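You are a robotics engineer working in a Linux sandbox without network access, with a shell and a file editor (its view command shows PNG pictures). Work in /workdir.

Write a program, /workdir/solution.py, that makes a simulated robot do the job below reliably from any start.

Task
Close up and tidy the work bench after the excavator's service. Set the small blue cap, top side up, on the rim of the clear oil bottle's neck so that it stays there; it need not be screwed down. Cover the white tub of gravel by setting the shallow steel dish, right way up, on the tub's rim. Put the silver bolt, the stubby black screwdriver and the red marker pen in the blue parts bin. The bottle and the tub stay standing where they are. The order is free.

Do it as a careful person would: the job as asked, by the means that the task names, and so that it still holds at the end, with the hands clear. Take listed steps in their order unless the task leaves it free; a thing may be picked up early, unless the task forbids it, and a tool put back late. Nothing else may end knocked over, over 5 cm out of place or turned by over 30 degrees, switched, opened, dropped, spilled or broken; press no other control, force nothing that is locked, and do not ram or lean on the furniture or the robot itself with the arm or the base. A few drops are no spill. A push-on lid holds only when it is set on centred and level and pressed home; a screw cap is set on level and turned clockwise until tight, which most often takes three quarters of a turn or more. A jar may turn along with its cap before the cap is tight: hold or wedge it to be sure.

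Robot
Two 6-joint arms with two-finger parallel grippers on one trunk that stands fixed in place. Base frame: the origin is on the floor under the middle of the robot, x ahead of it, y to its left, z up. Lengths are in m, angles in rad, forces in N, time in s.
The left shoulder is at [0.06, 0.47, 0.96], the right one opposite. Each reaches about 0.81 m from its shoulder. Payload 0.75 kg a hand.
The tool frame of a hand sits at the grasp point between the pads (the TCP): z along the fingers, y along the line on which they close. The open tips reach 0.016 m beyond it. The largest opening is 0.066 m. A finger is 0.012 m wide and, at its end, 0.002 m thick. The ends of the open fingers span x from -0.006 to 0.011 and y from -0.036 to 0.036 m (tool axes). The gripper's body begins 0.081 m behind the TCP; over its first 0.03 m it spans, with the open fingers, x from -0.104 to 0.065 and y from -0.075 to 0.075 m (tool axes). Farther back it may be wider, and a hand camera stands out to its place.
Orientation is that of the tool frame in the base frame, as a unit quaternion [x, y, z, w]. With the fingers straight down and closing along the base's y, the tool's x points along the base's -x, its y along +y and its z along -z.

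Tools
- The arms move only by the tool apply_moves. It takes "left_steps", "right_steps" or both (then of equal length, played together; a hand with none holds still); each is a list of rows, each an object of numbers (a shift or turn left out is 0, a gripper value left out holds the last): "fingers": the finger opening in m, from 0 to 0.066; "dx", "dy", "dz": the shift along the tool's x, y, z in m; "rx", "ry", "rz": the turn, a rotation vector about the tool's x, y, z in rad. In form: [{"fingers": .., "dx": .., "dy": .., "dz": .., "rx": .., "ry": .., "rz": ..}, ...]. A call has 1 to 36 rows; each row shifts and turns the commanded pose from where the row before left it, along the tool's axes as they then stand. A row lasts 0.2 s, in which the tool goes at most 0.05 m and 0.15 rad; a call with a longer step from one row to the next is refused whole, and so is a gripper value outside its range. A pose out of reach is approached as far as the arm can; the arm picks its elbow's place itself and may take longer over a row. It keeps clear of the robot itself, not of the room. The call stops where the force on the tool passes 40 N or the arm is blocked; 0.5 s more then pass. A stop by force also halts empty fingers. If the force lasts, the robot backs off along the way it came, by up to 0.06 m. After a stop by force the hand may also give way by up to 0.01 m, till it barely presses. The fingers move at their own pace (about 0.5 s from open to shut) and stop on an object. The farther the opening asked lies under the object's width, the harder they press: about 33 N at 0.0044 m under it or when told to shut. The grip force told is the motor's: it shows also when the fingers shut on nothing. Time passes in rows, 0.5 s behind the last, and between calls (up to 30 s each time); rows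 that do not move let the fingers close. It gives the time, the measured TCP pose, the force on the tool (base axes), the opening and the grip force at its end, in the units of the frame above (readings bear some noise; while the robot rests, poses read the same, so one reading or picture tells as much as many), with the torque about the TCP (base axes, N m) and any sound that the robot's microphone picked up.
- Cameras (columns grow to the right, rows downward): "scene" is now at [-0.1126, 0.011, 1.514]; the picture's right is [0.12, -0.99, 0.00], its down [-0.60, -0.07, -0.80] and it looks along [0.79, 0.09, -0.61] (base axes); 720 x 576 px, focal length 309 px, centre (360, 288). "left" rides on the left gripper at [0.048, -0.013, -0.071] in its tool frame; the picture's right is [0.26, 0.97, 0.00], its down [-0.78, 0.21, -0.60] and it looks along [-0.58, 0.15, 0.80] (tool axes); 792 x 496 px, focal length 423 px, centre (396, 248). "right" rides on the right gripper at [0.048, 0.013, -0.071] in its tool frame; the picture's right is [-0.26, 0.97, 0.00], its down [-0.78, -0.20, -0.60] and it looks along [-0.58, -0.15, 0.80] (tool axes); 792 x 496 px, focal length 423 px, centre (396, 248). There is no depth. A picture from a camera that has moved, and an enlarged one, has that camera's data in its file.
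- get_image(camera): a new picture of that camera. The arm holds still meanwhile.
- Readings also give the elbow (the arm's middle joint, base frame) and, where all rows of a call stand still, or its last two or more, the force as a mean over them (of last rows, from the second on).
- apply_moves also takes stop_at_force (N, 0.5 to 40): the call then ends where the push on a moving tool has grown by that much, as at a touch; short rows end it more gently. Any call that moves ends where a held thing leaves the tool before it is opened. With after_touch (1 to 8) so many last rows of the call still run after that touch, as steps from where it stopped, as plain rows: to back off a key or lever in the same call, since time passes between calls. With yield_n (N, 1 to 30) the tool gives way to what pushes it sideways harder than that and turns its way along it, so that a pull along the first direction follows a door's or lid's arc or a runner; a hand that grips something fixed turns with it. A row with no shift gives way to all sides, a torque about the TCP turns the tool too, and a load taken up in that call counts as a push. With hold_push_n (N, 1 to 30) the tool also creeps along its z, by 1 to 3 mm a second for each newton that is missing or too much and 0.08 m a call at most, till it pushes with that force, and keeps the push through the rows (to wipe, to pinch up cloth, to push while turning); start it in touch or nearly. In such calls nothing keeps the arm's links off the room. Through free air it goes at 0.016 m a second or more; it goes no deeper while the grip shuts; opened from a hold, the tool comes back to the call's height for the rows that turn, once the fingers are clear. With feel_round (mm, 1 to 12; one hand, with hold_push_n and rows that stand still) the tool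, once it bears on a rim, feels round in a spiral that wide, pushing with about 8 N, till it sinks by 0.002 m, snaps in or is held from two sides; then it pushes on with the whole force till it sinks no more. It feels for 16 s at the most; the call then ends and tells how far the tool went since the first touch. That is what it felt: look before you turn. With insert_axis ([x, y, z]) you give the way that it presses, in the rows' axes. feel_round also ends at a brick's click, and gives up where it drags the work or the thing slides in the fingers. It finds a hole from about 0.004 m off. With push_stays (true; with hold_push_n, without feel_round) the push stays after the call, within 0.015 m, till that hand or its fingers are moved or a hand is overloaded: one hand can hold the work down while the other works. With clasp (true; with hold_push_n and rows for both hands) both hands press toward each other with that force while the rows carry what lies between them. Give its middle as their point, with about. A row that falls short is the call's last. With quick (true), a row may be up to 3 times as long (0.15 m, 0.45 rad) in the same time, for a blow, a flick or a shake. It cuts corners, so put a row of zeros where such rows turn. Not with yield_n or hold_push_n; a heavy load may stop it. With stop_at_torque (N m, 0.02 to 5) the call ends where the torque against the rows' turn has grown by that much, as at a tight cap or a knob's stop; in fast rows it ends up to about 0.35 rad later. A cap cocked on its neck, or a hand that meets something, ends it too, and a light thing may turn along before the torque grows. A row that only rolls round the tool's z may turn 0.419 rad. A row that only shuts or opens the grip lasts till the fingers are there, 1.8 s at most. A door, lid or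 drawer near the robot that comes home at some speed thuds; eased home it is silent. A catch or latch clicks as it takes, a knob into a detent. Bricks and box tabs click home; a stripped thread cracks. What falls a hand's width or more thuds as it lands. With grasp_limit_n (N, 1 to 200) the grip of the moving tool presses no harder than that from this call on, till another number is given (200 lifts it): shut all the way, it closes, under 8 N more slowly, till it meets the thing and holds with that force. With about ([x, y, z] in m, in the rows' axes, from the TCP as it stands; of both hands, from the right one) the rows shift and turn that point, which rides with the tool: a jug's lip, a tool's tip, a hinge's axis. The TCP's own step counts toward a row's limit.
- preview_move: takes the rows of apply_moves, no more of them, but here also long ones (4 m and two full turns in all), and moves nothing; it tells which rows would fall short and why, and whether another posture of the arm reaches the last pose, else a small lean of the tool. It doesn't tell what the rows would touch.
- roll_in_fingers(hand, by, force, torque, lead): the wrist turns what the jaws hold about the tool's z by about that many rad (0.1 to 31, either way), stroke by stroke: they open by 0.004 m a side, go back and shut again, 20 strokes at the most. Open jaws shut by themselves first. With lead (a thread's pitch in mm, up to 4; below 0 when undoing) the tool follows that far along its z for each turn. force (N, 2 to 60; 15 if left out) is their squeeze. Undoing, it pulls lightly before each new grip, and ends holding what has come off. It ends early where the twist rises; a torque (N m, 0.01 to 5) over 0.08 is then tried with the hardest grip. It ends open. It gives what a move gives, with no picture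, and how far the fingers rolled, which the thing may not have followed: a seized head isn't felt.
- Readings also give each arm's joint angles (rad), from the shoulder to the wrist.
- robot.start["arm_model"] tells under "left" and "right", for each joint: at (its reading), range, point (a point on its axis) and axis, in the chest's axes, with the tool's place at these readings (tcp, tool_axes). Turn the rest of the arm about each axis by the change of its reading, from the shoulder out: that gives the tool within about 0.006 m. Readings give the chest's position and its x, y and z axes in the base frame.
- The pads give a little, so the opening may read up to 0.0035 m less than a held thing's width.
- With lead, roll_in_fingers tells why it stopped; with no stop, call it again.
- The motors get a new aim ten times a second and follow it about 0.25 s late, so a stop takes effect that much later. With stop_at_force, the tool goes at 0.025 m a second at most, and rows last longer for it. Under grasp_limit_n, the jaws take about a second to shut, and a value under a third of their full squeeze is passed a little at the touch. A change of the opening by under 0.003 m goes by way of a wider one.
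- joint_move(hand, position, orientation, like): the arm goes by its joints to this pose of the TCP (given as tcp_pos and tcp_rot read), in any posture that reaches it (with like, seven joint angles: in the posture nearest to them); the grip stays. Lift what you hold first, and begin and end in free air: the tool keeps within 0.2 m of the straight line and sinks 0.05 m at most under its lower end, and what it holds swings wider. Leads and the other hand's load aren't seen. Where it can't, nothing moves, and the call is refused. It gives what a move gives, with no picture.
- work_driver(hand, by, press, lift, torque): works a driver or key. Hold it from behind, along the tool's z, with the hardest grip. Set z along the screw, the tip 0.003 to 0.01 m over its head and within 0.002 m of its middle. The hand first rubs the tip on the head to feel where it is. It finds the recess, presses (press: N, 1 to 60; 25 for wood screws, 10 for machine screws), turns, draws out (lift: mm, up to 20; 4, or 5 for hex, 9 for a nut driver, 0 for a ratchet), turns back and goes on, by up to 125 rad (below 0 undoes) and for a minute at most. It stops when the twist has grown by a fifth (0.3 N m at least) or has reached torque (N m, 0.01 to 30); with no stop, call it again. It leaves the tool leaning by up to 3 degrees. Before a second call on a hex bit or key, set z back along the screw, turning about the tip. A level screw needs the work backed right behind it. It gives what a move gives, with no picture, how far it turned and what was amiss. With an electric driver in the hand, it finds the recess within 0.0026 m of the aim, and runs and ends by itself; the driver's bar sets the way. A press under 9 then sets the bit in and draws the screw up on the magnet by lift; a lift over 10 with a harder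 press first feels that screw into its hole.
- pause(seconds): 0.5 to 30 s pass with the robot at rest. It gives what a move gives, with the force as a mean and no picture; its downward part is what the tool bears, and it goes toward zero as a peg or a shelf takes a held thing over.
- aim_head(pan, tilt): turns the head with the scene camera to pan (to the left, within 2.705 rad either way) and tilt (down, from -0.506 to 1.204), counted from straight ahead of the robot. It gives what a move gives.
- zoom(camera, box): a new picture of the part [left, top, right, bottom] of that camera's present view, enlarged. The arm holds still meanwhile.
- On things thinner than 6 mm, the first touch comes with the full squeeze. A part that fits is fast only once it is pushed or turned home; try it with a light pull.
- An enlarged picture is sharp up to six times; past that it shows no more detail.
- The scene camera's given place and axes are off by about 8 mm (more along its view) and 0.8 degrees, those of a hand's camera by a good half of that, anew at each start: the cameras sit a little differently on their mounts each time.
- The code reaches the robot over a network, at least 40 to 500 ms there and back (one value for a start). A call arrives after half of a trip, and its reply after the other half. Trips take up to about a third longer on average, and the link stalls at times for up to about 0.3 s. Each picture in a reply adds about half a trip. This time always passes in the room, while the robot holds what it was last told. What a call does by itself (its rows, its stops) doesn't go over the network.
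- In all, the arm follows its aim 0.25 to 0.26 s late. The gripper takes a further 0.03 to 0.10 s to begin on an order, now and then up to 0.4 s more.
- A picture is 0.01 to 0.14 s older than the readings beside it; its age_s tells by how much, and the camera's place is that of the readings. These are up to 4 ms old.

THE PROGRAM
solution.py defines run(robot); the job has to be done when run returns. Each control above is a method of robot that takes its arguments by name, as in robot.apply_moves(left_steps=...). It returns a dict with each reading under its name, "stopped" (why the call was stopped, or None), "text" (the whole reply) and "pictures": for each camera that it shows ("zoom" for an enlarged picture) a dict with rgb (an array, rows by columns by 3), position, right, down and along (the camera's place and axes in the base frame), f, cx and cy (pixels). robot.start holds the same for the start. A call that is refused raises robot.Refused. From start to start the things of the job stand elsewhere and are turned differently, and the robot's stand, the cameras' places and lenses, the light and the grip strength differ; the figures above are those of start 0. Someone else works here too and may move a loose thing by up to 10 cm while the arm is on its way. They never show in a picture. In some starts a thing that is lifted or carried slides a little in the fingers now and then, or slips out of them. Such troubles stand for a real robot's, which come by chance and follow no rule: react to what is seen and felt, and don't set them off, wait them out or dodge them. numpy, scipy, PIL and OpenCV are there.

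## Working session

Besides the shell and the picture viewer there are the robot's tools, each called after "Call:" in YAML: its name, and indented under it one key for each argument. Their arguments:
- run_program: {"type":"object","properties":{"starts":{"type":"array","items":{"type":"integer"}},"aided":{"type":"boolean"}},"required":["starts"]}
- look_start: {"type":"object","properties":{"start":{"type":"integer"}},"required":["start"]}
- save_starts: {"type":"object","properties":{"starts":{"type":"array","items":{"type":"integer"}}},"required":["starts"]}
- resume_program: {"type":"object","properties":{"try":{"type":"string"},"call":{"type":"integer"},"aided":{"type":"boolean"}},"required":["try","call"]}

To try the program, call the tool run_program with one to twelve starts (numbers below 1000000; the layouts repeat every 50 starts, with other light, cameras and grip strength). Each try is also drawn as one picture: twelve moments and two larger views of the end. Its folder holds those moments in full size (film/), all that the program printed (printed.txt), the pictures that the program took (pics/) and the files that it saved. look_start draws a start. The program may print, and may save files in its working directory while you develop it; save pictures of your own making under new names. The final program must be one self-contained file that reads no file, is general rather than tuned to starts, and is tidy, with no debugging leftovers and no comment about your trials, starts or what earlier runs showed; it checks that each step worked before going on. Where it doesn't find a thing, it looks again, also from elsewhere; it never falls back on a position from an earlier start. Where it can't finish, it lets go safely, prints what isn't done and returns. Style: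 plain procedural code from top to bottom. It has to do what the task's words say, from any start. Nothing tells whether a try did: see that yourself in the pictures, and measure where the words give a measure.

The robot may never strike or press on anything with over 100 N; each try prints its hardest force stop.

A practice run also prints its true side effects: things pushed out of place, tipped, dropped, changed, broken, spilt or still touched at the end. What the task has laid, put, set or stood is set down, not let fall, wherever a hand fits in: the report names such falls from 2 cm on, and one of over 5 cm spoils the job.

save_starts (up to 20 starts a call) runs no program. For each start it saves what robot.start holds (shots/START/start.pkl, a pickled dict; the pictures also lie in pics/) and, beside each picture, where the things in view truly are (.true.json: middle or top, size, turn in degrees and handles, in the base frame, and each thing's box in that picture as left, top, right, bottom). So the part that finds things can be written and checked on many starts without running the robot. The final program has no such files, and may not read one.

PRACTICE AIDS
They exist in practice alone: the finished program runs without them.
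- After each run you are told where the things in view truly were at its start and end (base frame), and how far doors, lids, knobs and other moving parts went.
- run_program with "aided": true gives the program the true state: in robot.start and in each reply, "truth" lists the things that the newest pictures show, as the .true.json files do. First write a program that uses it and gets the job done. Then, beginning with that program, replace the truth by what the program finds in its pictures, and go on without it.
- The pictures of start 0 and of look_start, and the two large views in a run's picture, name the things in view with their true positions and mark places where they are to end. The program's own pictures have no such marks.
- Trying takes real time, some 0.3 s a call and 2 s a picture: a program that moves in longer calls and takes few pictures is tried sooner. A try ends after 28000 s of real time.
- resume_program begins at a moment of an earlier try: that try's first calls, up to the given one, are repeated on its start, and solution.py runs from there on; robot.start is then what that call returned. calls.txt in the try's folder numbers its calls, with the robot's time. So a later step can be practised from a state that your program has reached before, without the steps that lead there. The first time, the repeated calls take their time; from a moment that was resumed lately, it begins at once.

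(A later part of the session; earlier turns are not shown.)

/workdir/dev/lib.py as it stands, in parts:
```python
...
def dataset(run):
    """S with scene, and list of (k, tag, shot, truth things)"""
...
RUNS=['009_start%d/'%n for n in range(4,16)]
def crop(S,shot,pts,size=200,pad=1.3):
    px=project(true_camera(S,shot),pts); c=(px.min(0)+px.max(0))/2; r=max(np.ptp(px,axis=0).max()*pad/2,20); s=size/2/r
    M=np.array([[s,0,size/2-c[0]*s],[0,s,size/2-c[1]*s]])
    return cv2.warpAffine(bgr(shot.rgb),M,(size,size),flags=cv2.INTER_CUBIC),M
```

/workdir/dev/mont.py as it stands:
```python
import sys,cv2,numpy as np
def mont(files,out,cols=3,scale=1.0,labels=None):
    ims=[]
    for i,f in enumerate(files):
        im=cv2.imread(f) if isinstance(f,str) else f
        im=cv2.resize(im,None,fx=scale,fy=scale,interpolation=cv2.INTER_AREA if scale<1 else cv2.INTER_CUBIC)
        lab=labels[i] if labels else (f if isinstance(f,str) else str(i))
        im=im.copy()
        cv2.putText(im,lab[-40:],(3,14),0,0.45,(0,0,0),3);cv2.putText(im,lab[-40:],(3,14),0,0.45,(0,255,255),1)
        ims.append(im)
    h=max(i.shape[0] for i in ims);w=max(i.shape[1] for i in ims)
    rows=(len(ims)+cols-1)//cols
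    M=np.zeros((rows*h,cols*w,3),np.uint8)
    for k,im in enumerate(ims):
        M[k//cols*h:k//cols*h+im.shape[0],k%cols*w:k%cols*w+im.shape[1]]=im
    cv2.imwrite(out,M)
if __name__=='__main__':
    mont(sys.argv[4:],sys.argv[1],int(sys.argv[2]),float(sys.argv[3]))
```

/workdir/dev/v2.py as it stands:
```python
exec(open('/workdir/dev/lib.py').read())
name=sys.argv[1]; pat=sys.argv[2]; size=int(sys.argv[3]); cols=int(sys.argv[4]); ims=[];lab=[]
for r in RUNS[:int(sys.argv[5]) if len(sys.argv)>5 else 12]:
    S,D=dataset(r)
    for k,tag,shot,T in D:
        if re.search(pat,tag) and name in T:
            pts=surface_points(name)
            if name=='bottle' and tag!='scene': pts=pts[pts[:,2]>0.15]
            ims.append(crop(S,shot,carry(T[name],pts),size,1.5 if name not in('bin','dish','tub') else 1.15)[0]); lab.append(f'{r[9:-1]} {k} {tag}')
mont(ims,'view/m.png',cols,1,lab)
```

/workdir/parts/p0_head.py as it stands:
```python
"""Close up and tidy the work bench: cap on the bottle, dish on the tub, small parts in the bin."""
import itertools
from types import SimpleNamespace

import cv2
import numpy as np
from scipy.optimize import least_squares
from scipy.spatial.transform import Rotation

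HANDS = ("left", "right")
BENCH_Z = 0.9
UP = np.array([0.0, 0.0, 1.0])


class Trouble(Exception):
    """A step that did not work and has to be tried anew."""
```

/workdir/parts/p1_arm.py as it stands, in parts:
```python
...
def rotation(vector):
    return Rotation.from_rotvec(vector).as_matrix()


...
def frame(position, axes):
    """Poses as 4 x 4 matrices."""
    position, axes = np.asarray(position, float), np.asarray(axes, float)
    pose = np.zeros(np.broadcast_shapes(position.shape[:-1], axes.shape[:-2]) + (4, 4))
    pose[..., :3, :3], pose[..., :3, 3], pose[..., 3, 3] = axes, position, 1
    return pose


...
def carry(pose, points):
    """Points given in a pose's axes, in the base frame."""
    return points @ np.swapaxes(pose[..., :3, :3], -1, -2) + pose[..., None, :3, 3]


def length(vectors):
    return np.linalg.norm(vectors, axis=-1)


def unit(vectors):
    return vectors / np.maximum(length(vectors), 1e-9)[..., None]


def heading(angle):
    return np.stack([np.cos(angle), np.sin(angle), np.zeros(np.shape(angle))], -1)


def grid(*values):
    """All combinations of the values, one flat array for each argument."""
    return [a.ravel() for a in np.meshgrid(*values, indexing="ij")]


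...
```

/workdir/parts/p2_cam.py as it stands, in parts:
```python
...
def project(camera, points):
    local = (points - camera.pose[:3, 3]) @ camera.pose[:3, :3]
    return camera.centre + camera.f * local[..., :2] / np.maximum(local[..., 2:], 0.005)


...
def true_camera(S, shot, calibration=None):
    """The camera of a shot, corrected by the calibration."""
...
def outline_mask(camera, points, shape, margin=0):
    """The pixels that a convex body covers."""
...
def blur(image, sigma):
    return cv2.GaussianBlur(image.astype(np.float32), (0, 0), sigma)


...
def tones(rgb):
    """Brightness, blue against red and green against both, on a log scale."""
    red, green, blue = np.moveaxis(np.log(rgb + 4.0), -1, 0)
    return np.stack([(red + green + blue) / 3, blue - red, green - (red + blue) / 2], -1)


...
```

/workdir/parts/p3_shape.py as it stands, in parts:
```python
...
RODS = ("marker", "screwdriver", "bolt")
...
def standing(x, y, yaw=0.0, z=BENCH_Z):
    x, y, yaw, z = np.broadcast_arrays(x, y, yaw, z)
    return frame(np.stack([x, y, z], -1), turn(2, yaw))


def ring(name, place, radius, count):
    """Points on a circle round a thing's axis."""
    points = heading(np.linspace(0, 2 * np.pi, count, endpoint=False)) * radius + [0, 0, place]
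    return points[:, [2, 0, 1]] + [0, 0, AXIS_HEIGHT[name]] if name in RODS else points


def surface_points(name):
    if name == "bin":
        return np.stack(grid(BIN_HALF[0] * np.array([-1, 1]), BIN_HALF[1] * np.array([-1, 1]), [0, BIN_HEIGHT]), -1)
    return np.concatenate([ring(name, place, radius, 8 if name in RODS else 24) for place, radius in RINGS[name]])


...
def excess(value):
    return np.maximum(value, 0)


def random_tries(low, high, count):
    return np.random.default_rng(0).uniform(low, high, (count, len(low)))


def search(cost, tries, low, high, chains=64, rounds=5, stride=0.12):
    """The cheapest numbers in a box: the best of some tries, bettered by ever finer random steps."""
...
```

View /workdir/view/m.png

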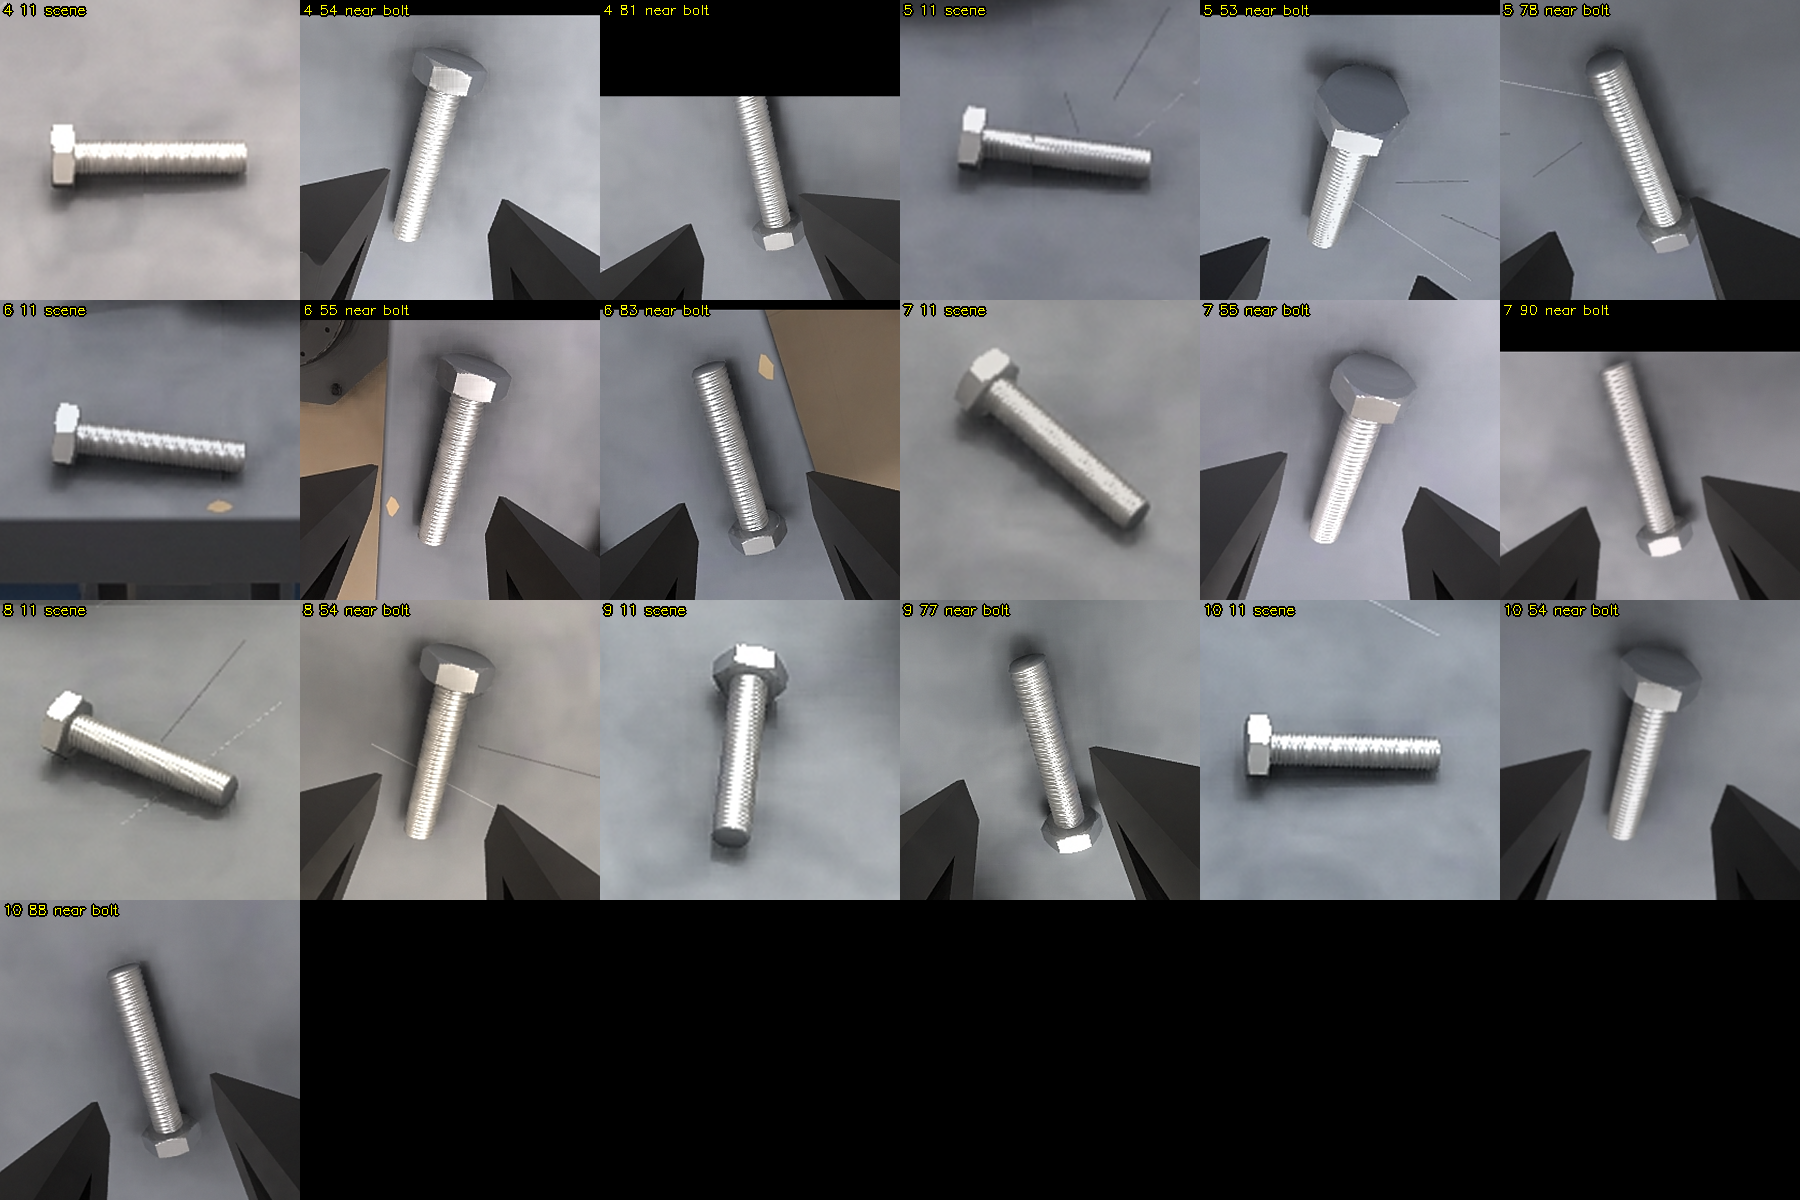

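```bash
cd /workdir; python3 dev/v2.py screwdriver 'near screwdriver|scene' 300 6 6; cp view/m.png view/a.png;  python3 dev/v2.py marker 'near marker|scene' 300 6 6; cp view/m.png view/b.png; python3 -c "
import cv2,numpy as np
cv2.imwrite('view/m.png',np.vstack([cv2.imread('view/a.png'),cv2.imread('view/b.png')]))"
```

```text
(no output)
```

View /workdir/view/m.png

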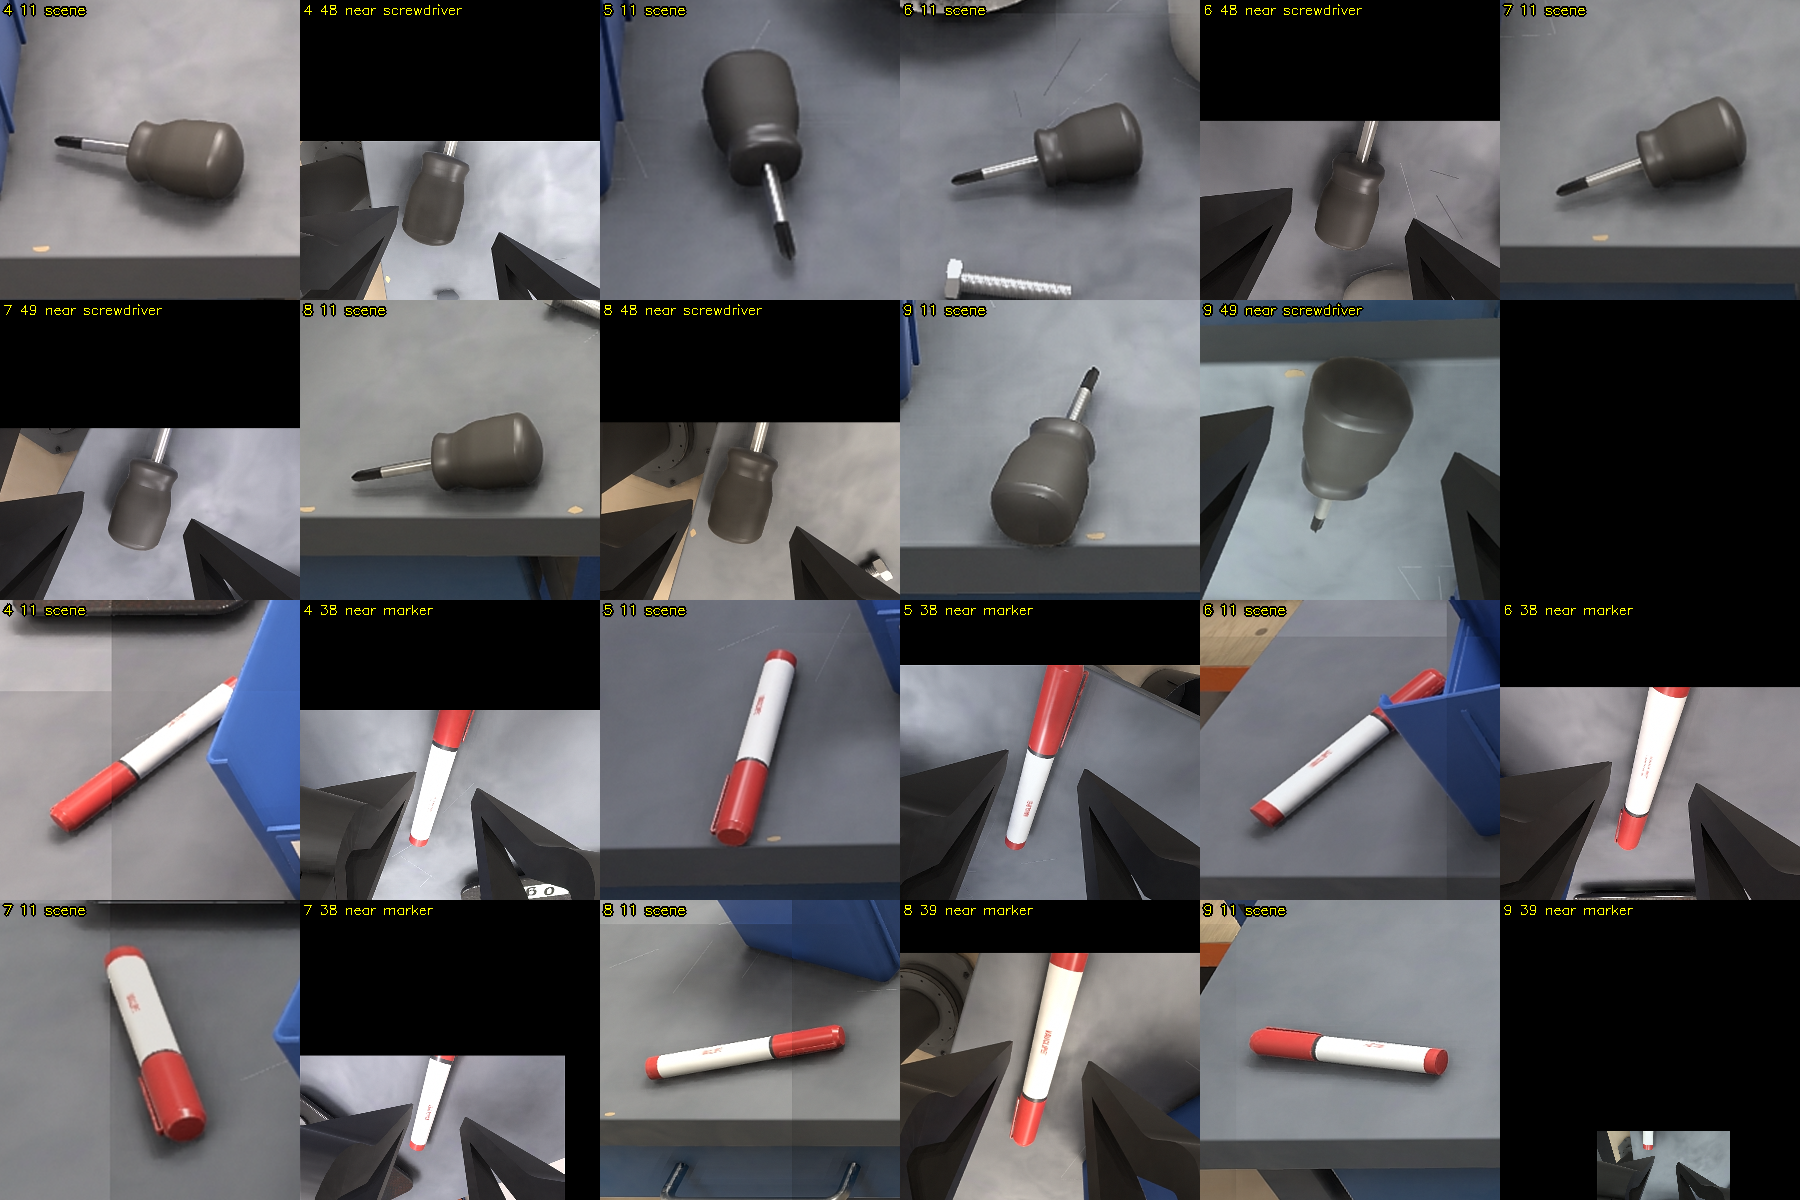

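```bash
cd /workdir; python3 dev/v2.py bottle 'wide bottle|scene' 300 6 6; cp view/m.png view/a.png;  python3 dev/v2.py cap 'near cap|scene' 300 6 6; cp view/m.png view/b.png; python3 -c "
import cv2,numpy as np
cv2.imwrite('view/m.png',np.vstack([cv2.imread('view/a.png'),cv2.imread('view/b.png')]))"
```

```text
(no output)
```

View /workdir/view/m.png

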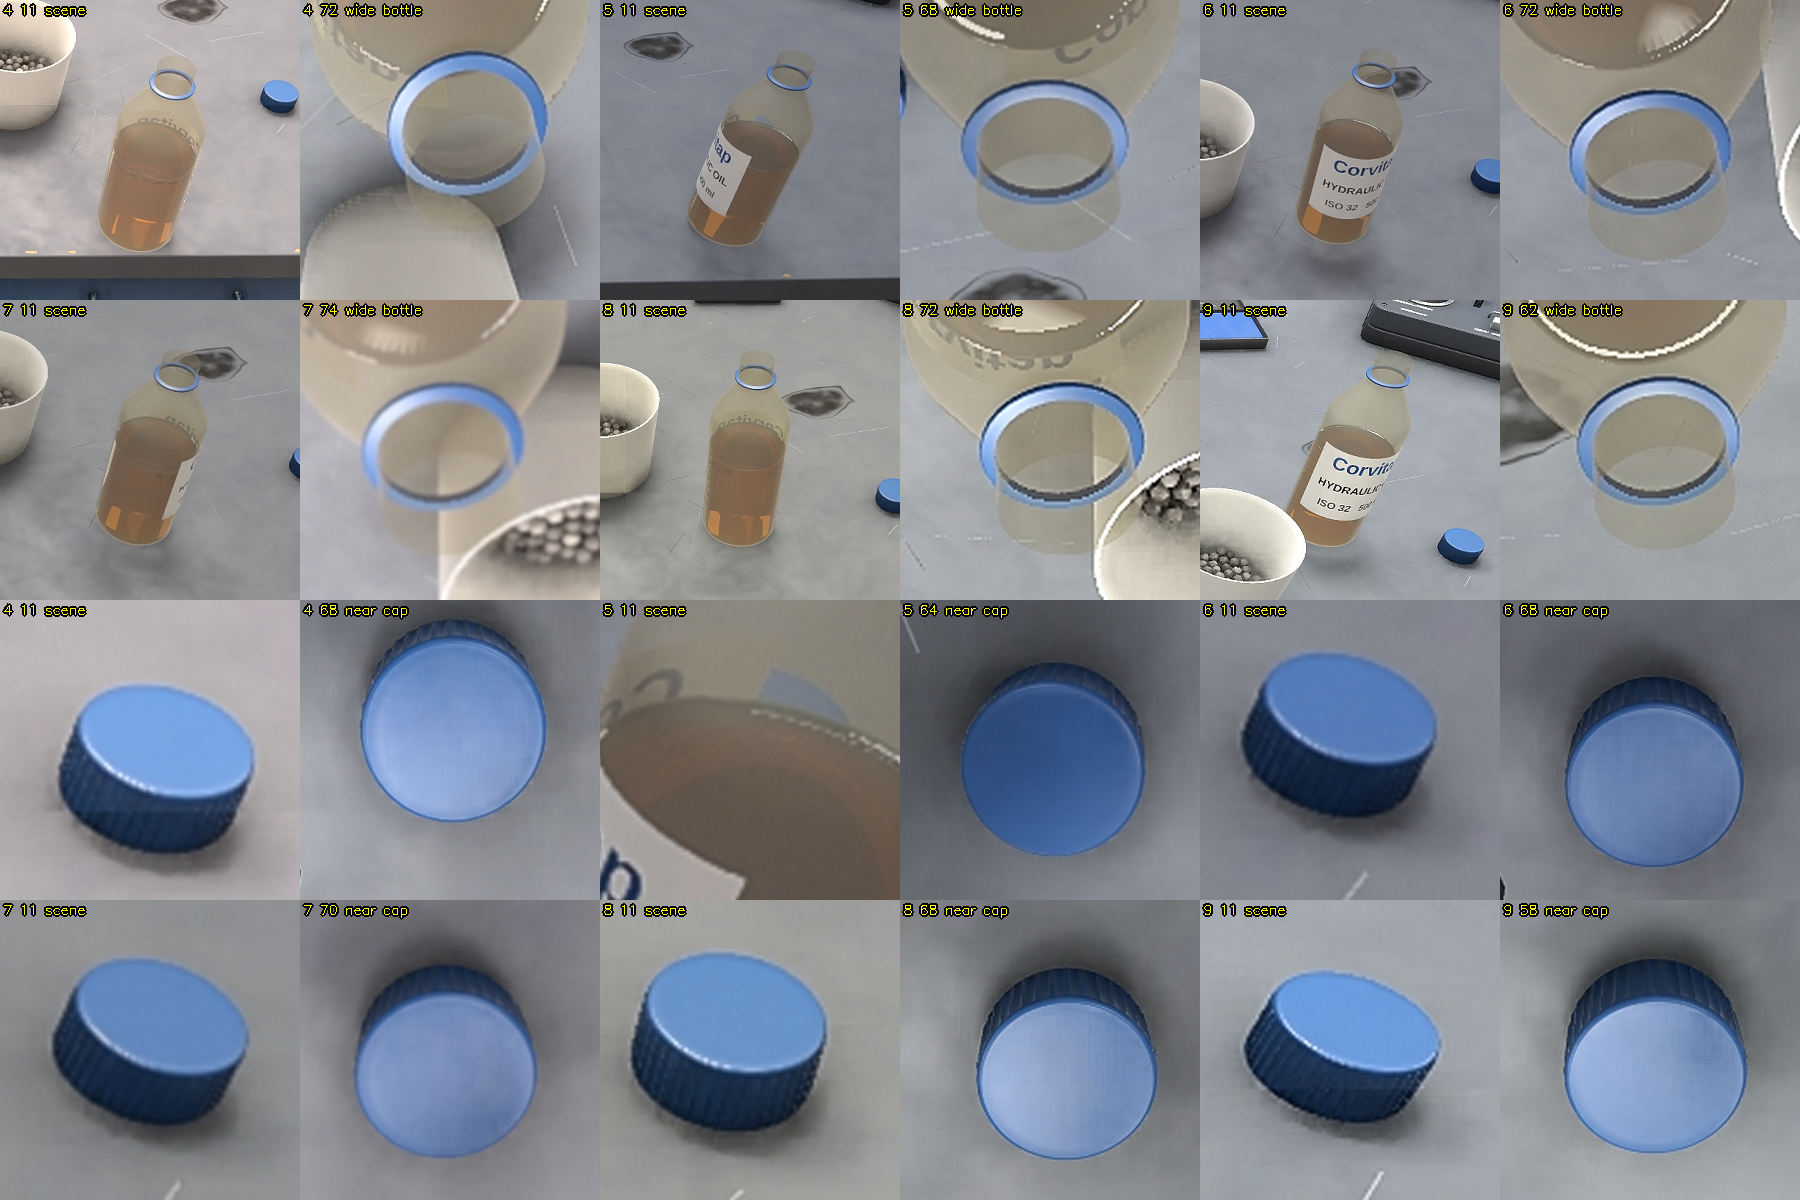

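```bash
cd /workdir; python3 dev/v2.py bin 'wide bin|scene' 450 4 6
```

```text
(no output)
```

View /workdir/view/m.png

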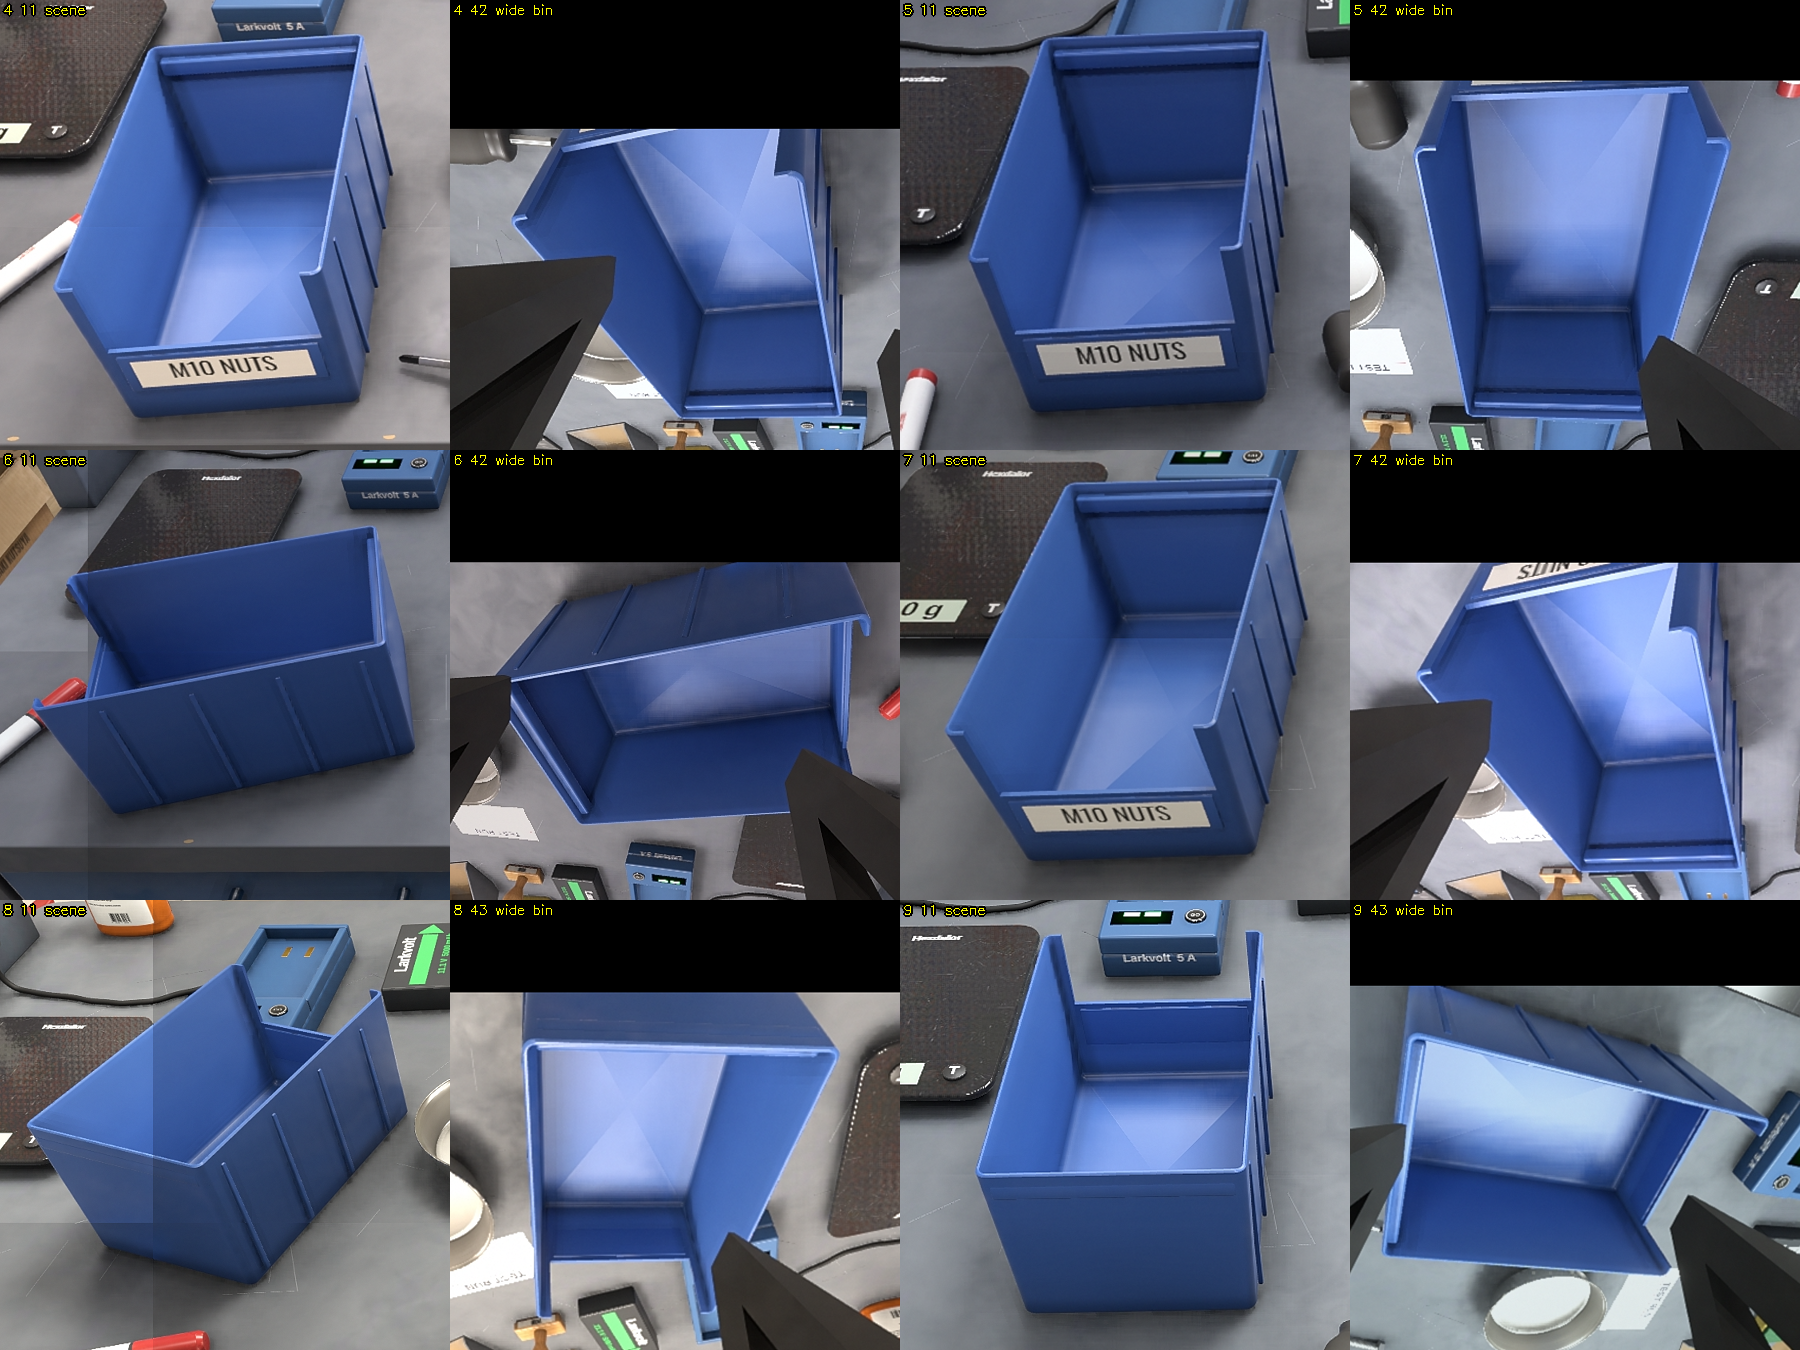

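```bash
cd /workdir; cat > parts/p4_find.py <<'E'
# ---------------------------------------------------------------- finding things in pictures

# A paint gives two ways in which the tones may change toward the inside of an outline.
PAINTS = {"blue": [(0, 1, 0), (0, 1, 0)], "hole": [(0, -1, 0), (0, -1, 0)], "red": [(0, -0.5, -0.5), (0, -0.5, -0.5)],
          "amber": [(0, -2, 0), (0, -2, 0)], "dark": [(-1, 0, 0), (-1, 0, 0)], "bright": [(1, 0, 0), (1, 0, 0)],
          "pale": [(1, -1, 0), (0, -3, 0)], "line": [(1, 0, 0), (-1, 0, 0)]}


def turned(name, paint, *rings):
    """A convex part of a thing, spanned by rings round its axis."""
    return SimpleNamespace(paint=paint, solid=len(rings) > 1, points=np.concatenate([ring(name, *r, 48) for r in rings]))


def slab(paint, *levels):
    """A convex part of a thing, spanned by rectangles: height, x from and to, y from and to."""
    points = np.array([(x, y, level[0]) for level in levels for x in level[1:3] for y in level[3:]])
    return SimpleNamespace(paint=paint, solid=len(levels) > 1, points=points)


PARTS = {
    "cap": [turned("cap", "blue", (0, 0.017), (0.0152, 0.017), (0.016, 0.0162)), turned("cap", "line", (0.0155, 0.0166))],
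    "bottle": [turned("bottle", "amber", (0, 0.031), (0.005, 0.034), (0.125, 0.034), (0.165, 0.017)),
               turned("bottle", "blue", (0.168, 0.0175)), turned("bottle", "hole", (0.17, 0.014))],
    "dish": [turned("dish", "line", (0.041, 0.074)), turned("dish", "line", (0.003, 0.062))],
    "tub": [turned("tub", "pale", (0, 0.05), (0.085, 0.058)), turned("tub", "line", (0.085, 0.057))],
    "marker": [turned("marker", "bright", (-0.06, 0.008), (0.018, 0.008)),
               turned("marker", "red", (0.02, 0.009), (0.0675, 0.008)),
               turned("marker", "red", (-0.0675, 0.0075), (-0.06, 0.008))],
    "screwdriver": [turned("screwdriver", "dark", (-0.0475, 0.011), (-0.042, 0.016), (-0.02, 0.017), (-0.002, 0.012)),
                    turned("screwdriver", "dark", (0.002, 0.013), (0.007, 0.012)),
                    turned("screwdriver", "bright", (0.008, 0.0022), (0.036, 0.0022)),
                    turned("screwdriver", "dark", (0.036, 0.0025), (0.0475, 0.001))],
    "bolt": [turned("bolt", "bright", (-0.022, 0.0045), (0.029, 0.0045)),
             slab("bright", (0.017, -0.029, -0.022, -0.005, 0.005))],
    "bin": [slab("blue", (0, -0.112, 0.112, -0.07, 0.07), (0.068, -0.115, 0.115, -0.073, 0.073)),
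            slab("blue", (0, -0.112, -0.111, -0.07, 0.07), (0.125, -0.1175, -0.115, -0.075, 0.075)),
            slab("blue", (0, -0.112, 0.112, 0.062, 0.07), (0.125, -0.1175, 0.1175, 0.068, 0.075)),
            slab("blue", (0, -0.112, 0.112, -0.07, -0.062), (0.125, -0.1175, 0.1175, -0.075, -0.068)),
            slab("line", (0.125, -0.116, -0.116, -0.07, 0.07)), slab("line", (0.068, 0.114, 0.114, -0.06, 0.06))]}
# The step of the search for each thing.
STEP = {"cap": 0.004, "bottle": 0.005, "dish": 0.005, "tub": 0.005, "marker": 0.006, "screwdriver": 0.006,
        "bolt": 0.004, "bin": 0.012}
CLEAR_EDGE = 0.06


def outline(name, eye, spacing):
    """Points, outward normals and paints along the outlines that a thing shows to an eye, in its own axes."""
    look = unit(-eye)
    across = unit(np.cross(look, [0.6, 0.8, 0] if abs(look[2]) > 0.5 else UP))
    shown = []
    for part in PARTS[name]:
        rays = part.points - eye
        flat = rays @ np.c_[across, np.cross(look, across)] * length(eye) / np.maximum(rays @ look, 0.005)[:, None]
        order = cv2.convexHull(flat.astype(np.float32), returnPoints=False)[:, 0]
        order = np.r_[order, order[0]]
        run = np.r_[0, np.cumsum(length(np.diff(flat[order], axis=0)))]
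        marks = np.arange(min(spacing, run[-1]) / 2, run[-1], spacing)
        sides = unit(np.cross(rays[order[1:]], rays[order[:-1]]))
        points = np.stack([np.interp(marks, run, values) for values in part.points[order].T], -1)
        shown.append(SimpleNamespace(part=part, sides=sides, points=points, distance=length(rays.mean(0)),
                                     normals=sides[np.searchsorted(run, marks) - 1]))
    samples = []
    for a in shown:
        keep = np.ones(len(a.points), bool)
        for b in shown:
            if a is not b and a.part.solid and b.part.solid and (b.distance < a.distance or b.part.paint == a.part.paint):
                keep &= ((a.points - eye) @ b.sides.T).max(1) > -0.0003
        samples.append((a.points[keep], a.normals[keep], np.tile(np.float32(PAINTS[a.part.paint]), (keep.sum(), 1, 1))))
    return [np.concatenate(values) for values in zip(*samples)]


def sight(S, shot, screens=None):
    """A shot made ready for the search: its tones, with NaN where fingers or other things are in the way."""
    camera, clear = true_camera(S, shot), shot.seen.copy()
    for name, pose in (screens or {}).items():
        for part in PARTS[name]:
            if part.solid or name == "dish":
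                clear &= ~outline_mask(camera, carry(pose, part.points), clear.shape, 2)
    return SimpleNamespace(camera=camera, tone=np.where(clear[..., None], tones(blur(shot.rgb, 0.6)), np.float32(np.nan)))


def tones_at(view, points):
    pixels = project(view.camera, points).astype(np.float32).reshape(-1, 2)
    padded = np.resize(pixels, (len(pixels) // 1000 + 1, 1000, 2))
    found = cv2.remap(view.tone, padded, None, cv2.INTER_LINEAR, borderValue=(np.nan,) * 3)
    return found.reshape(-1, 3)[:len(pixels)].reshape(points.shape)


def contrast(change, paints):
    """How strongly changes of tone (..., sample, tone) go the way of the samples' paints."""
    return excess(np.maximum((change * paints[:, 0]).sum(-1), (change * paints[:, 1]).sum(-1)))


def support(values, least):
    """Mean over the samples that are in sight, of which there should be a least share."""
    count = np.isfinite(values).sum(-1)
    return np.nansum(values, -1) / np.maximum(count, least * values.shape[-1])


def eye_of(view, poses):
    return carry(np.linalg.inv(poses), view.camera.pose[None, :3, 3])[..., 0, :]


def rough_poses(view, name, places, count):
    """The few poses, with the thing lying at one of some places, that agree best with a picture."""
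    step, size = STEP[name], np.ptp(surface_points(name), axis=0)
    yaws = np.arange(0, 2 * np.pi, 4 * step / size[0]) if name in RODS + ("bin",) else np.zeros(1)
    middles = places + size[2] / 2 * UP
    around = tones_at(view, middles[:, None] + 0.9 * size[1] * heading(np.arange(12) * np.pi / 6))
    change = (tones_at(view, middles)[:, None] - around)[..., None, :]
    stands_out = np.median(np.nan_to_num(contrast(change, np.float32([PAINTS[PARTS[name][0].paint]]))), (1, 2))
    if len(yaws) > 1:
        places = places[np.argsort(-stands_out)[:30000 // len(yaws)]]
    poses = standing(*places[:, :2].T[..., None], yaws, places[:, 2:]).reshape(-1, 4, 4)
    eyes, scores = eye_of(view, poses), np.zeros(len(poses))
    groups = np.round(3 * unit(eyes)) @ [1, 8, 64]
    for group in np.unique(groups):
        points, normals, paints = outline(name, eyes[groups == group].mean(0), np.pi * size[:2].mean() / 30)
        inside, outside = (tones_at(view, carry(poses[groups == group], points + way * normals)) for way in (-0.7 * step, 0.7 * step))
        strength = contrast(inside - outside, paints)
        scores[groups == group] = support(strength / (strength + 3 * CLEAR_EDGE), 0.6)
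    best, marks = [], carry(poses, np.array([[0, 0, 0], [size[0] / 4, 0, 0]]))
    while len(best) < count and scores.max() > 0:
        best.append(poses[scores.argmax()])
        scores[length(marks - marks[scores.argmax()]).max(1) < 3 * step] = 0
    return best


def moved(pose, twists):
    """A pose shifted and turned in its own axes."""
    return pose @ frame(twists[..., :3], rotation(twists[..., 3:]))


def edge_profiles(view, name, pose, reach):
    """The outline of a thing, and how clear an edge of the right kind is at each distance from it."""
    eye, size = eye_of(view, pose), np.ptp(surface_points(name), axis=0)
    points, normals, paints = outline(name, eye, np.pi * size[:2].mean() / 100)
    width = max(STEP[name] / 7, 0.9 * length(eye) / view.camera.f)
    offsets = np.arange(-int(3 * reach / width), int(3 * reach / width) + 1) * width / 3
    tone = tones_at(view, carry(pose, points + offsets[:, None, None] * normals))
    change = -gaussian_filter1d(tone, 3, axis=0, order=1, truncate=2.5) * 3 * np.sqrt(2 * np.pi)
    strength = contrast(change, paints)
    return points, normals, offsets, strength / (0.5 * strength + 0.5 * np.fmax.reduce(strength) + CLEAR_EDGE)


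def fit_pose(view, name, pose, freedom, least=0.6):
    """The pose near a guess whose outline lies best on a picture's edges, and how well it does.

    The rows of freedom are the largest shifts and turns tried, in the thing's axes."""
    for share in (1, 0.4):
        reach = np.abs(freedom[:, :3]).max() + 2 * STEP[name]
        points, normals, offsets, profiles = edge_profiles(view, name, pose, reach)
        effects = freedom @ np.c_[normals, np.cross(points, normals)].T
        filled, seen = np.nan_to_num(profiles), np.isfinite(profiles[len(offsets) // 2])

        def cost(numbers):
            place = np.clip((numbers @ effects - offsets[0]) / (offsets[1] - offsets[0]), 0, len(offsets) - 1.001)
            below, samples = place.astype(int), np.arange(len(points))
            values = filled[below, samples] * (1 - place % 1) + filled[below + 1, samples] * (place % 1)
            return -values @ seen / max(seen.sum(), least * len(seen))

        high = np.full(len(freedom), float(share))
        numbers, total = search(cost, np.r_[random_tries(-high, high, 600), [0 * high]], -high, high, 16, 3)
        pose = moved(pose, numbers @ freedom)
    return pose, -total


def bench_freedom(name):
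    step = 1.5 * STEP[name]
    freedom = np.diag([step, step, 0, 0, 0, 2 * step / np.ptp(surface_points(name)[:, 0])])
    return freedom[[0, 1, 5] if name in RODS + ("bin",) else [0, 1]]


def bench_places(name, low=(0.24, -0.72), high=(0.8, 0.62), height=BENCH_Z):
    return np.stack(grid(*(np.arange(a, b, STEP[name]) for a, b in zip(low, high)), [height]), -1)


def best_fit(view, name, places, count=6):
    fits = [fit_pose(view, name, pose, bench_freedom(name)) for pose in rough_poses(view, name, places, count)]
    return max(fits, key=lambda fit: fit[1], default=(None, 0.0))
E
sed -i 's/^from scipy.optimize import least_squares/from scipy.ndimage import gaussian_filter1d\nfrom scipy.optimize import least_squares/' parts/p0_head.py
cat >> dev/lib.py <<'E'
def overlay(S,shot,name,pose,size=300,pad=1.4,pts=None,view=None):
    pts=carry(pose,surface_points(name) if pts is None else pts)
    im,M=crop(S,shot,pts,size,pad); cam=true_camera(S,shot); view=view or sight(S,shot)
    points,normals,offsets,prof=edge_profiles(view,name,pose,2*STEP[name])
    px=project(cam,carry(pose,points))@M[:,:2].T+M[:,2]
    for p,v in zip(px,prof[len(offsets)//2]):
        cv2.circle(im,tuple(np.int32(np.clip(p,-1e4,1e4)*8)),9,(255,0,255) if np.isnan(v) else (0,int(255*min(1,2*v)),int(255*min(1,2-2*v))),-1,cv2.LINE_AA,3)
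    return im
def yaw_of(T): return np.arctan2(T[1,0],T[0,0])
def perr(name,P,T):
    a=(yaw_of(P)-yaw_of(T)+np.pi)%(2*np.pi)-np.pi if name in RODS+('bin',) else 0
    return np.r_[1000*(P-T)[:2,3],np.degrees(a)]
E
cat > dev/t1.py <<'E'
exec(open('/workdir/dev/lib.py').read())
import time
ims=[];lab=[]
for r in RUNS[:int(sys.argv[1])]:
    S,D=dataset(r); k,tag,shot,T=[d for d in D if d[1]=='scene'][0]; found={}
    view=sight(S,shot)
    for name in ('bin','tub','bottle','dish','marker','screwdriver','bolt','cap'):
        t=time.time()
        if name=='marker': view=sight(S,shot,found)
        P,sc=best_fit(view,name,bench_places(name)); found[name]=P
        print(r,name,'%.2f'%sc,perr(name,P,T[name]).round(1) if name in T else None,'%.1fs'%(time.time()-t))
        ims.append(overlay(S,shot,name,P,450,1.2,view=view)); lab.append('%s %.2f'%(name,sc))
mont(ims[:12],'view/m.png',4,1,lab)
E
python3 dev/t1.py 2
```

```text
009_start4/ bin 0.72 [-4.2 -0.8  0.2] 1.3s
009_start4/ tub 0.70 [-3.7  0.1  0. ] 0.8s
009_start4/ bottle 0.70 [-2.  -0.4  0. ] 1.3s
009_start4/ dish 0.47 [-5.  -0.6  0. ] 0.7s
009_start4/ marker 0.82 [-3.6 -0.4 -0.9] 1.5s
009_start4/ screwdriver 0.44 [ 213.5  324.4 -158.3] 0.7s
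009_start4/ bolt 0.64 [-4.1 -0.2 -2. ] 0.7s
009_start4/ cap 0.78 [-5.1  0.3  0. ] 1.6s
009_start5/ bin 0.72 [ 0.4 -3.2  0. ] 1.4s
009_start5/ tub 0.74 [ 2.8 -1.6  0. ] 0.8s
009_start5/ bottle 0.63 [ 4.4 -3.2  0. ] 1.1s
009_start5/ dish 0.48 [ 0.4 -1.9  0. ] 0.7s
009_start5/ marker 0.81 [ 1.8 -2.4 -0.1] 1.6s
009_start5/ screwdriver 0.70 [ 0.7 -0.8 -1.5] 0.8s
009_start5/ bolt 0.57 [-196.1  205.6 -169.8] 0.7s
009_start5/ cap 0.35 [ 69.1 819.1   0. ] 1.2s
```

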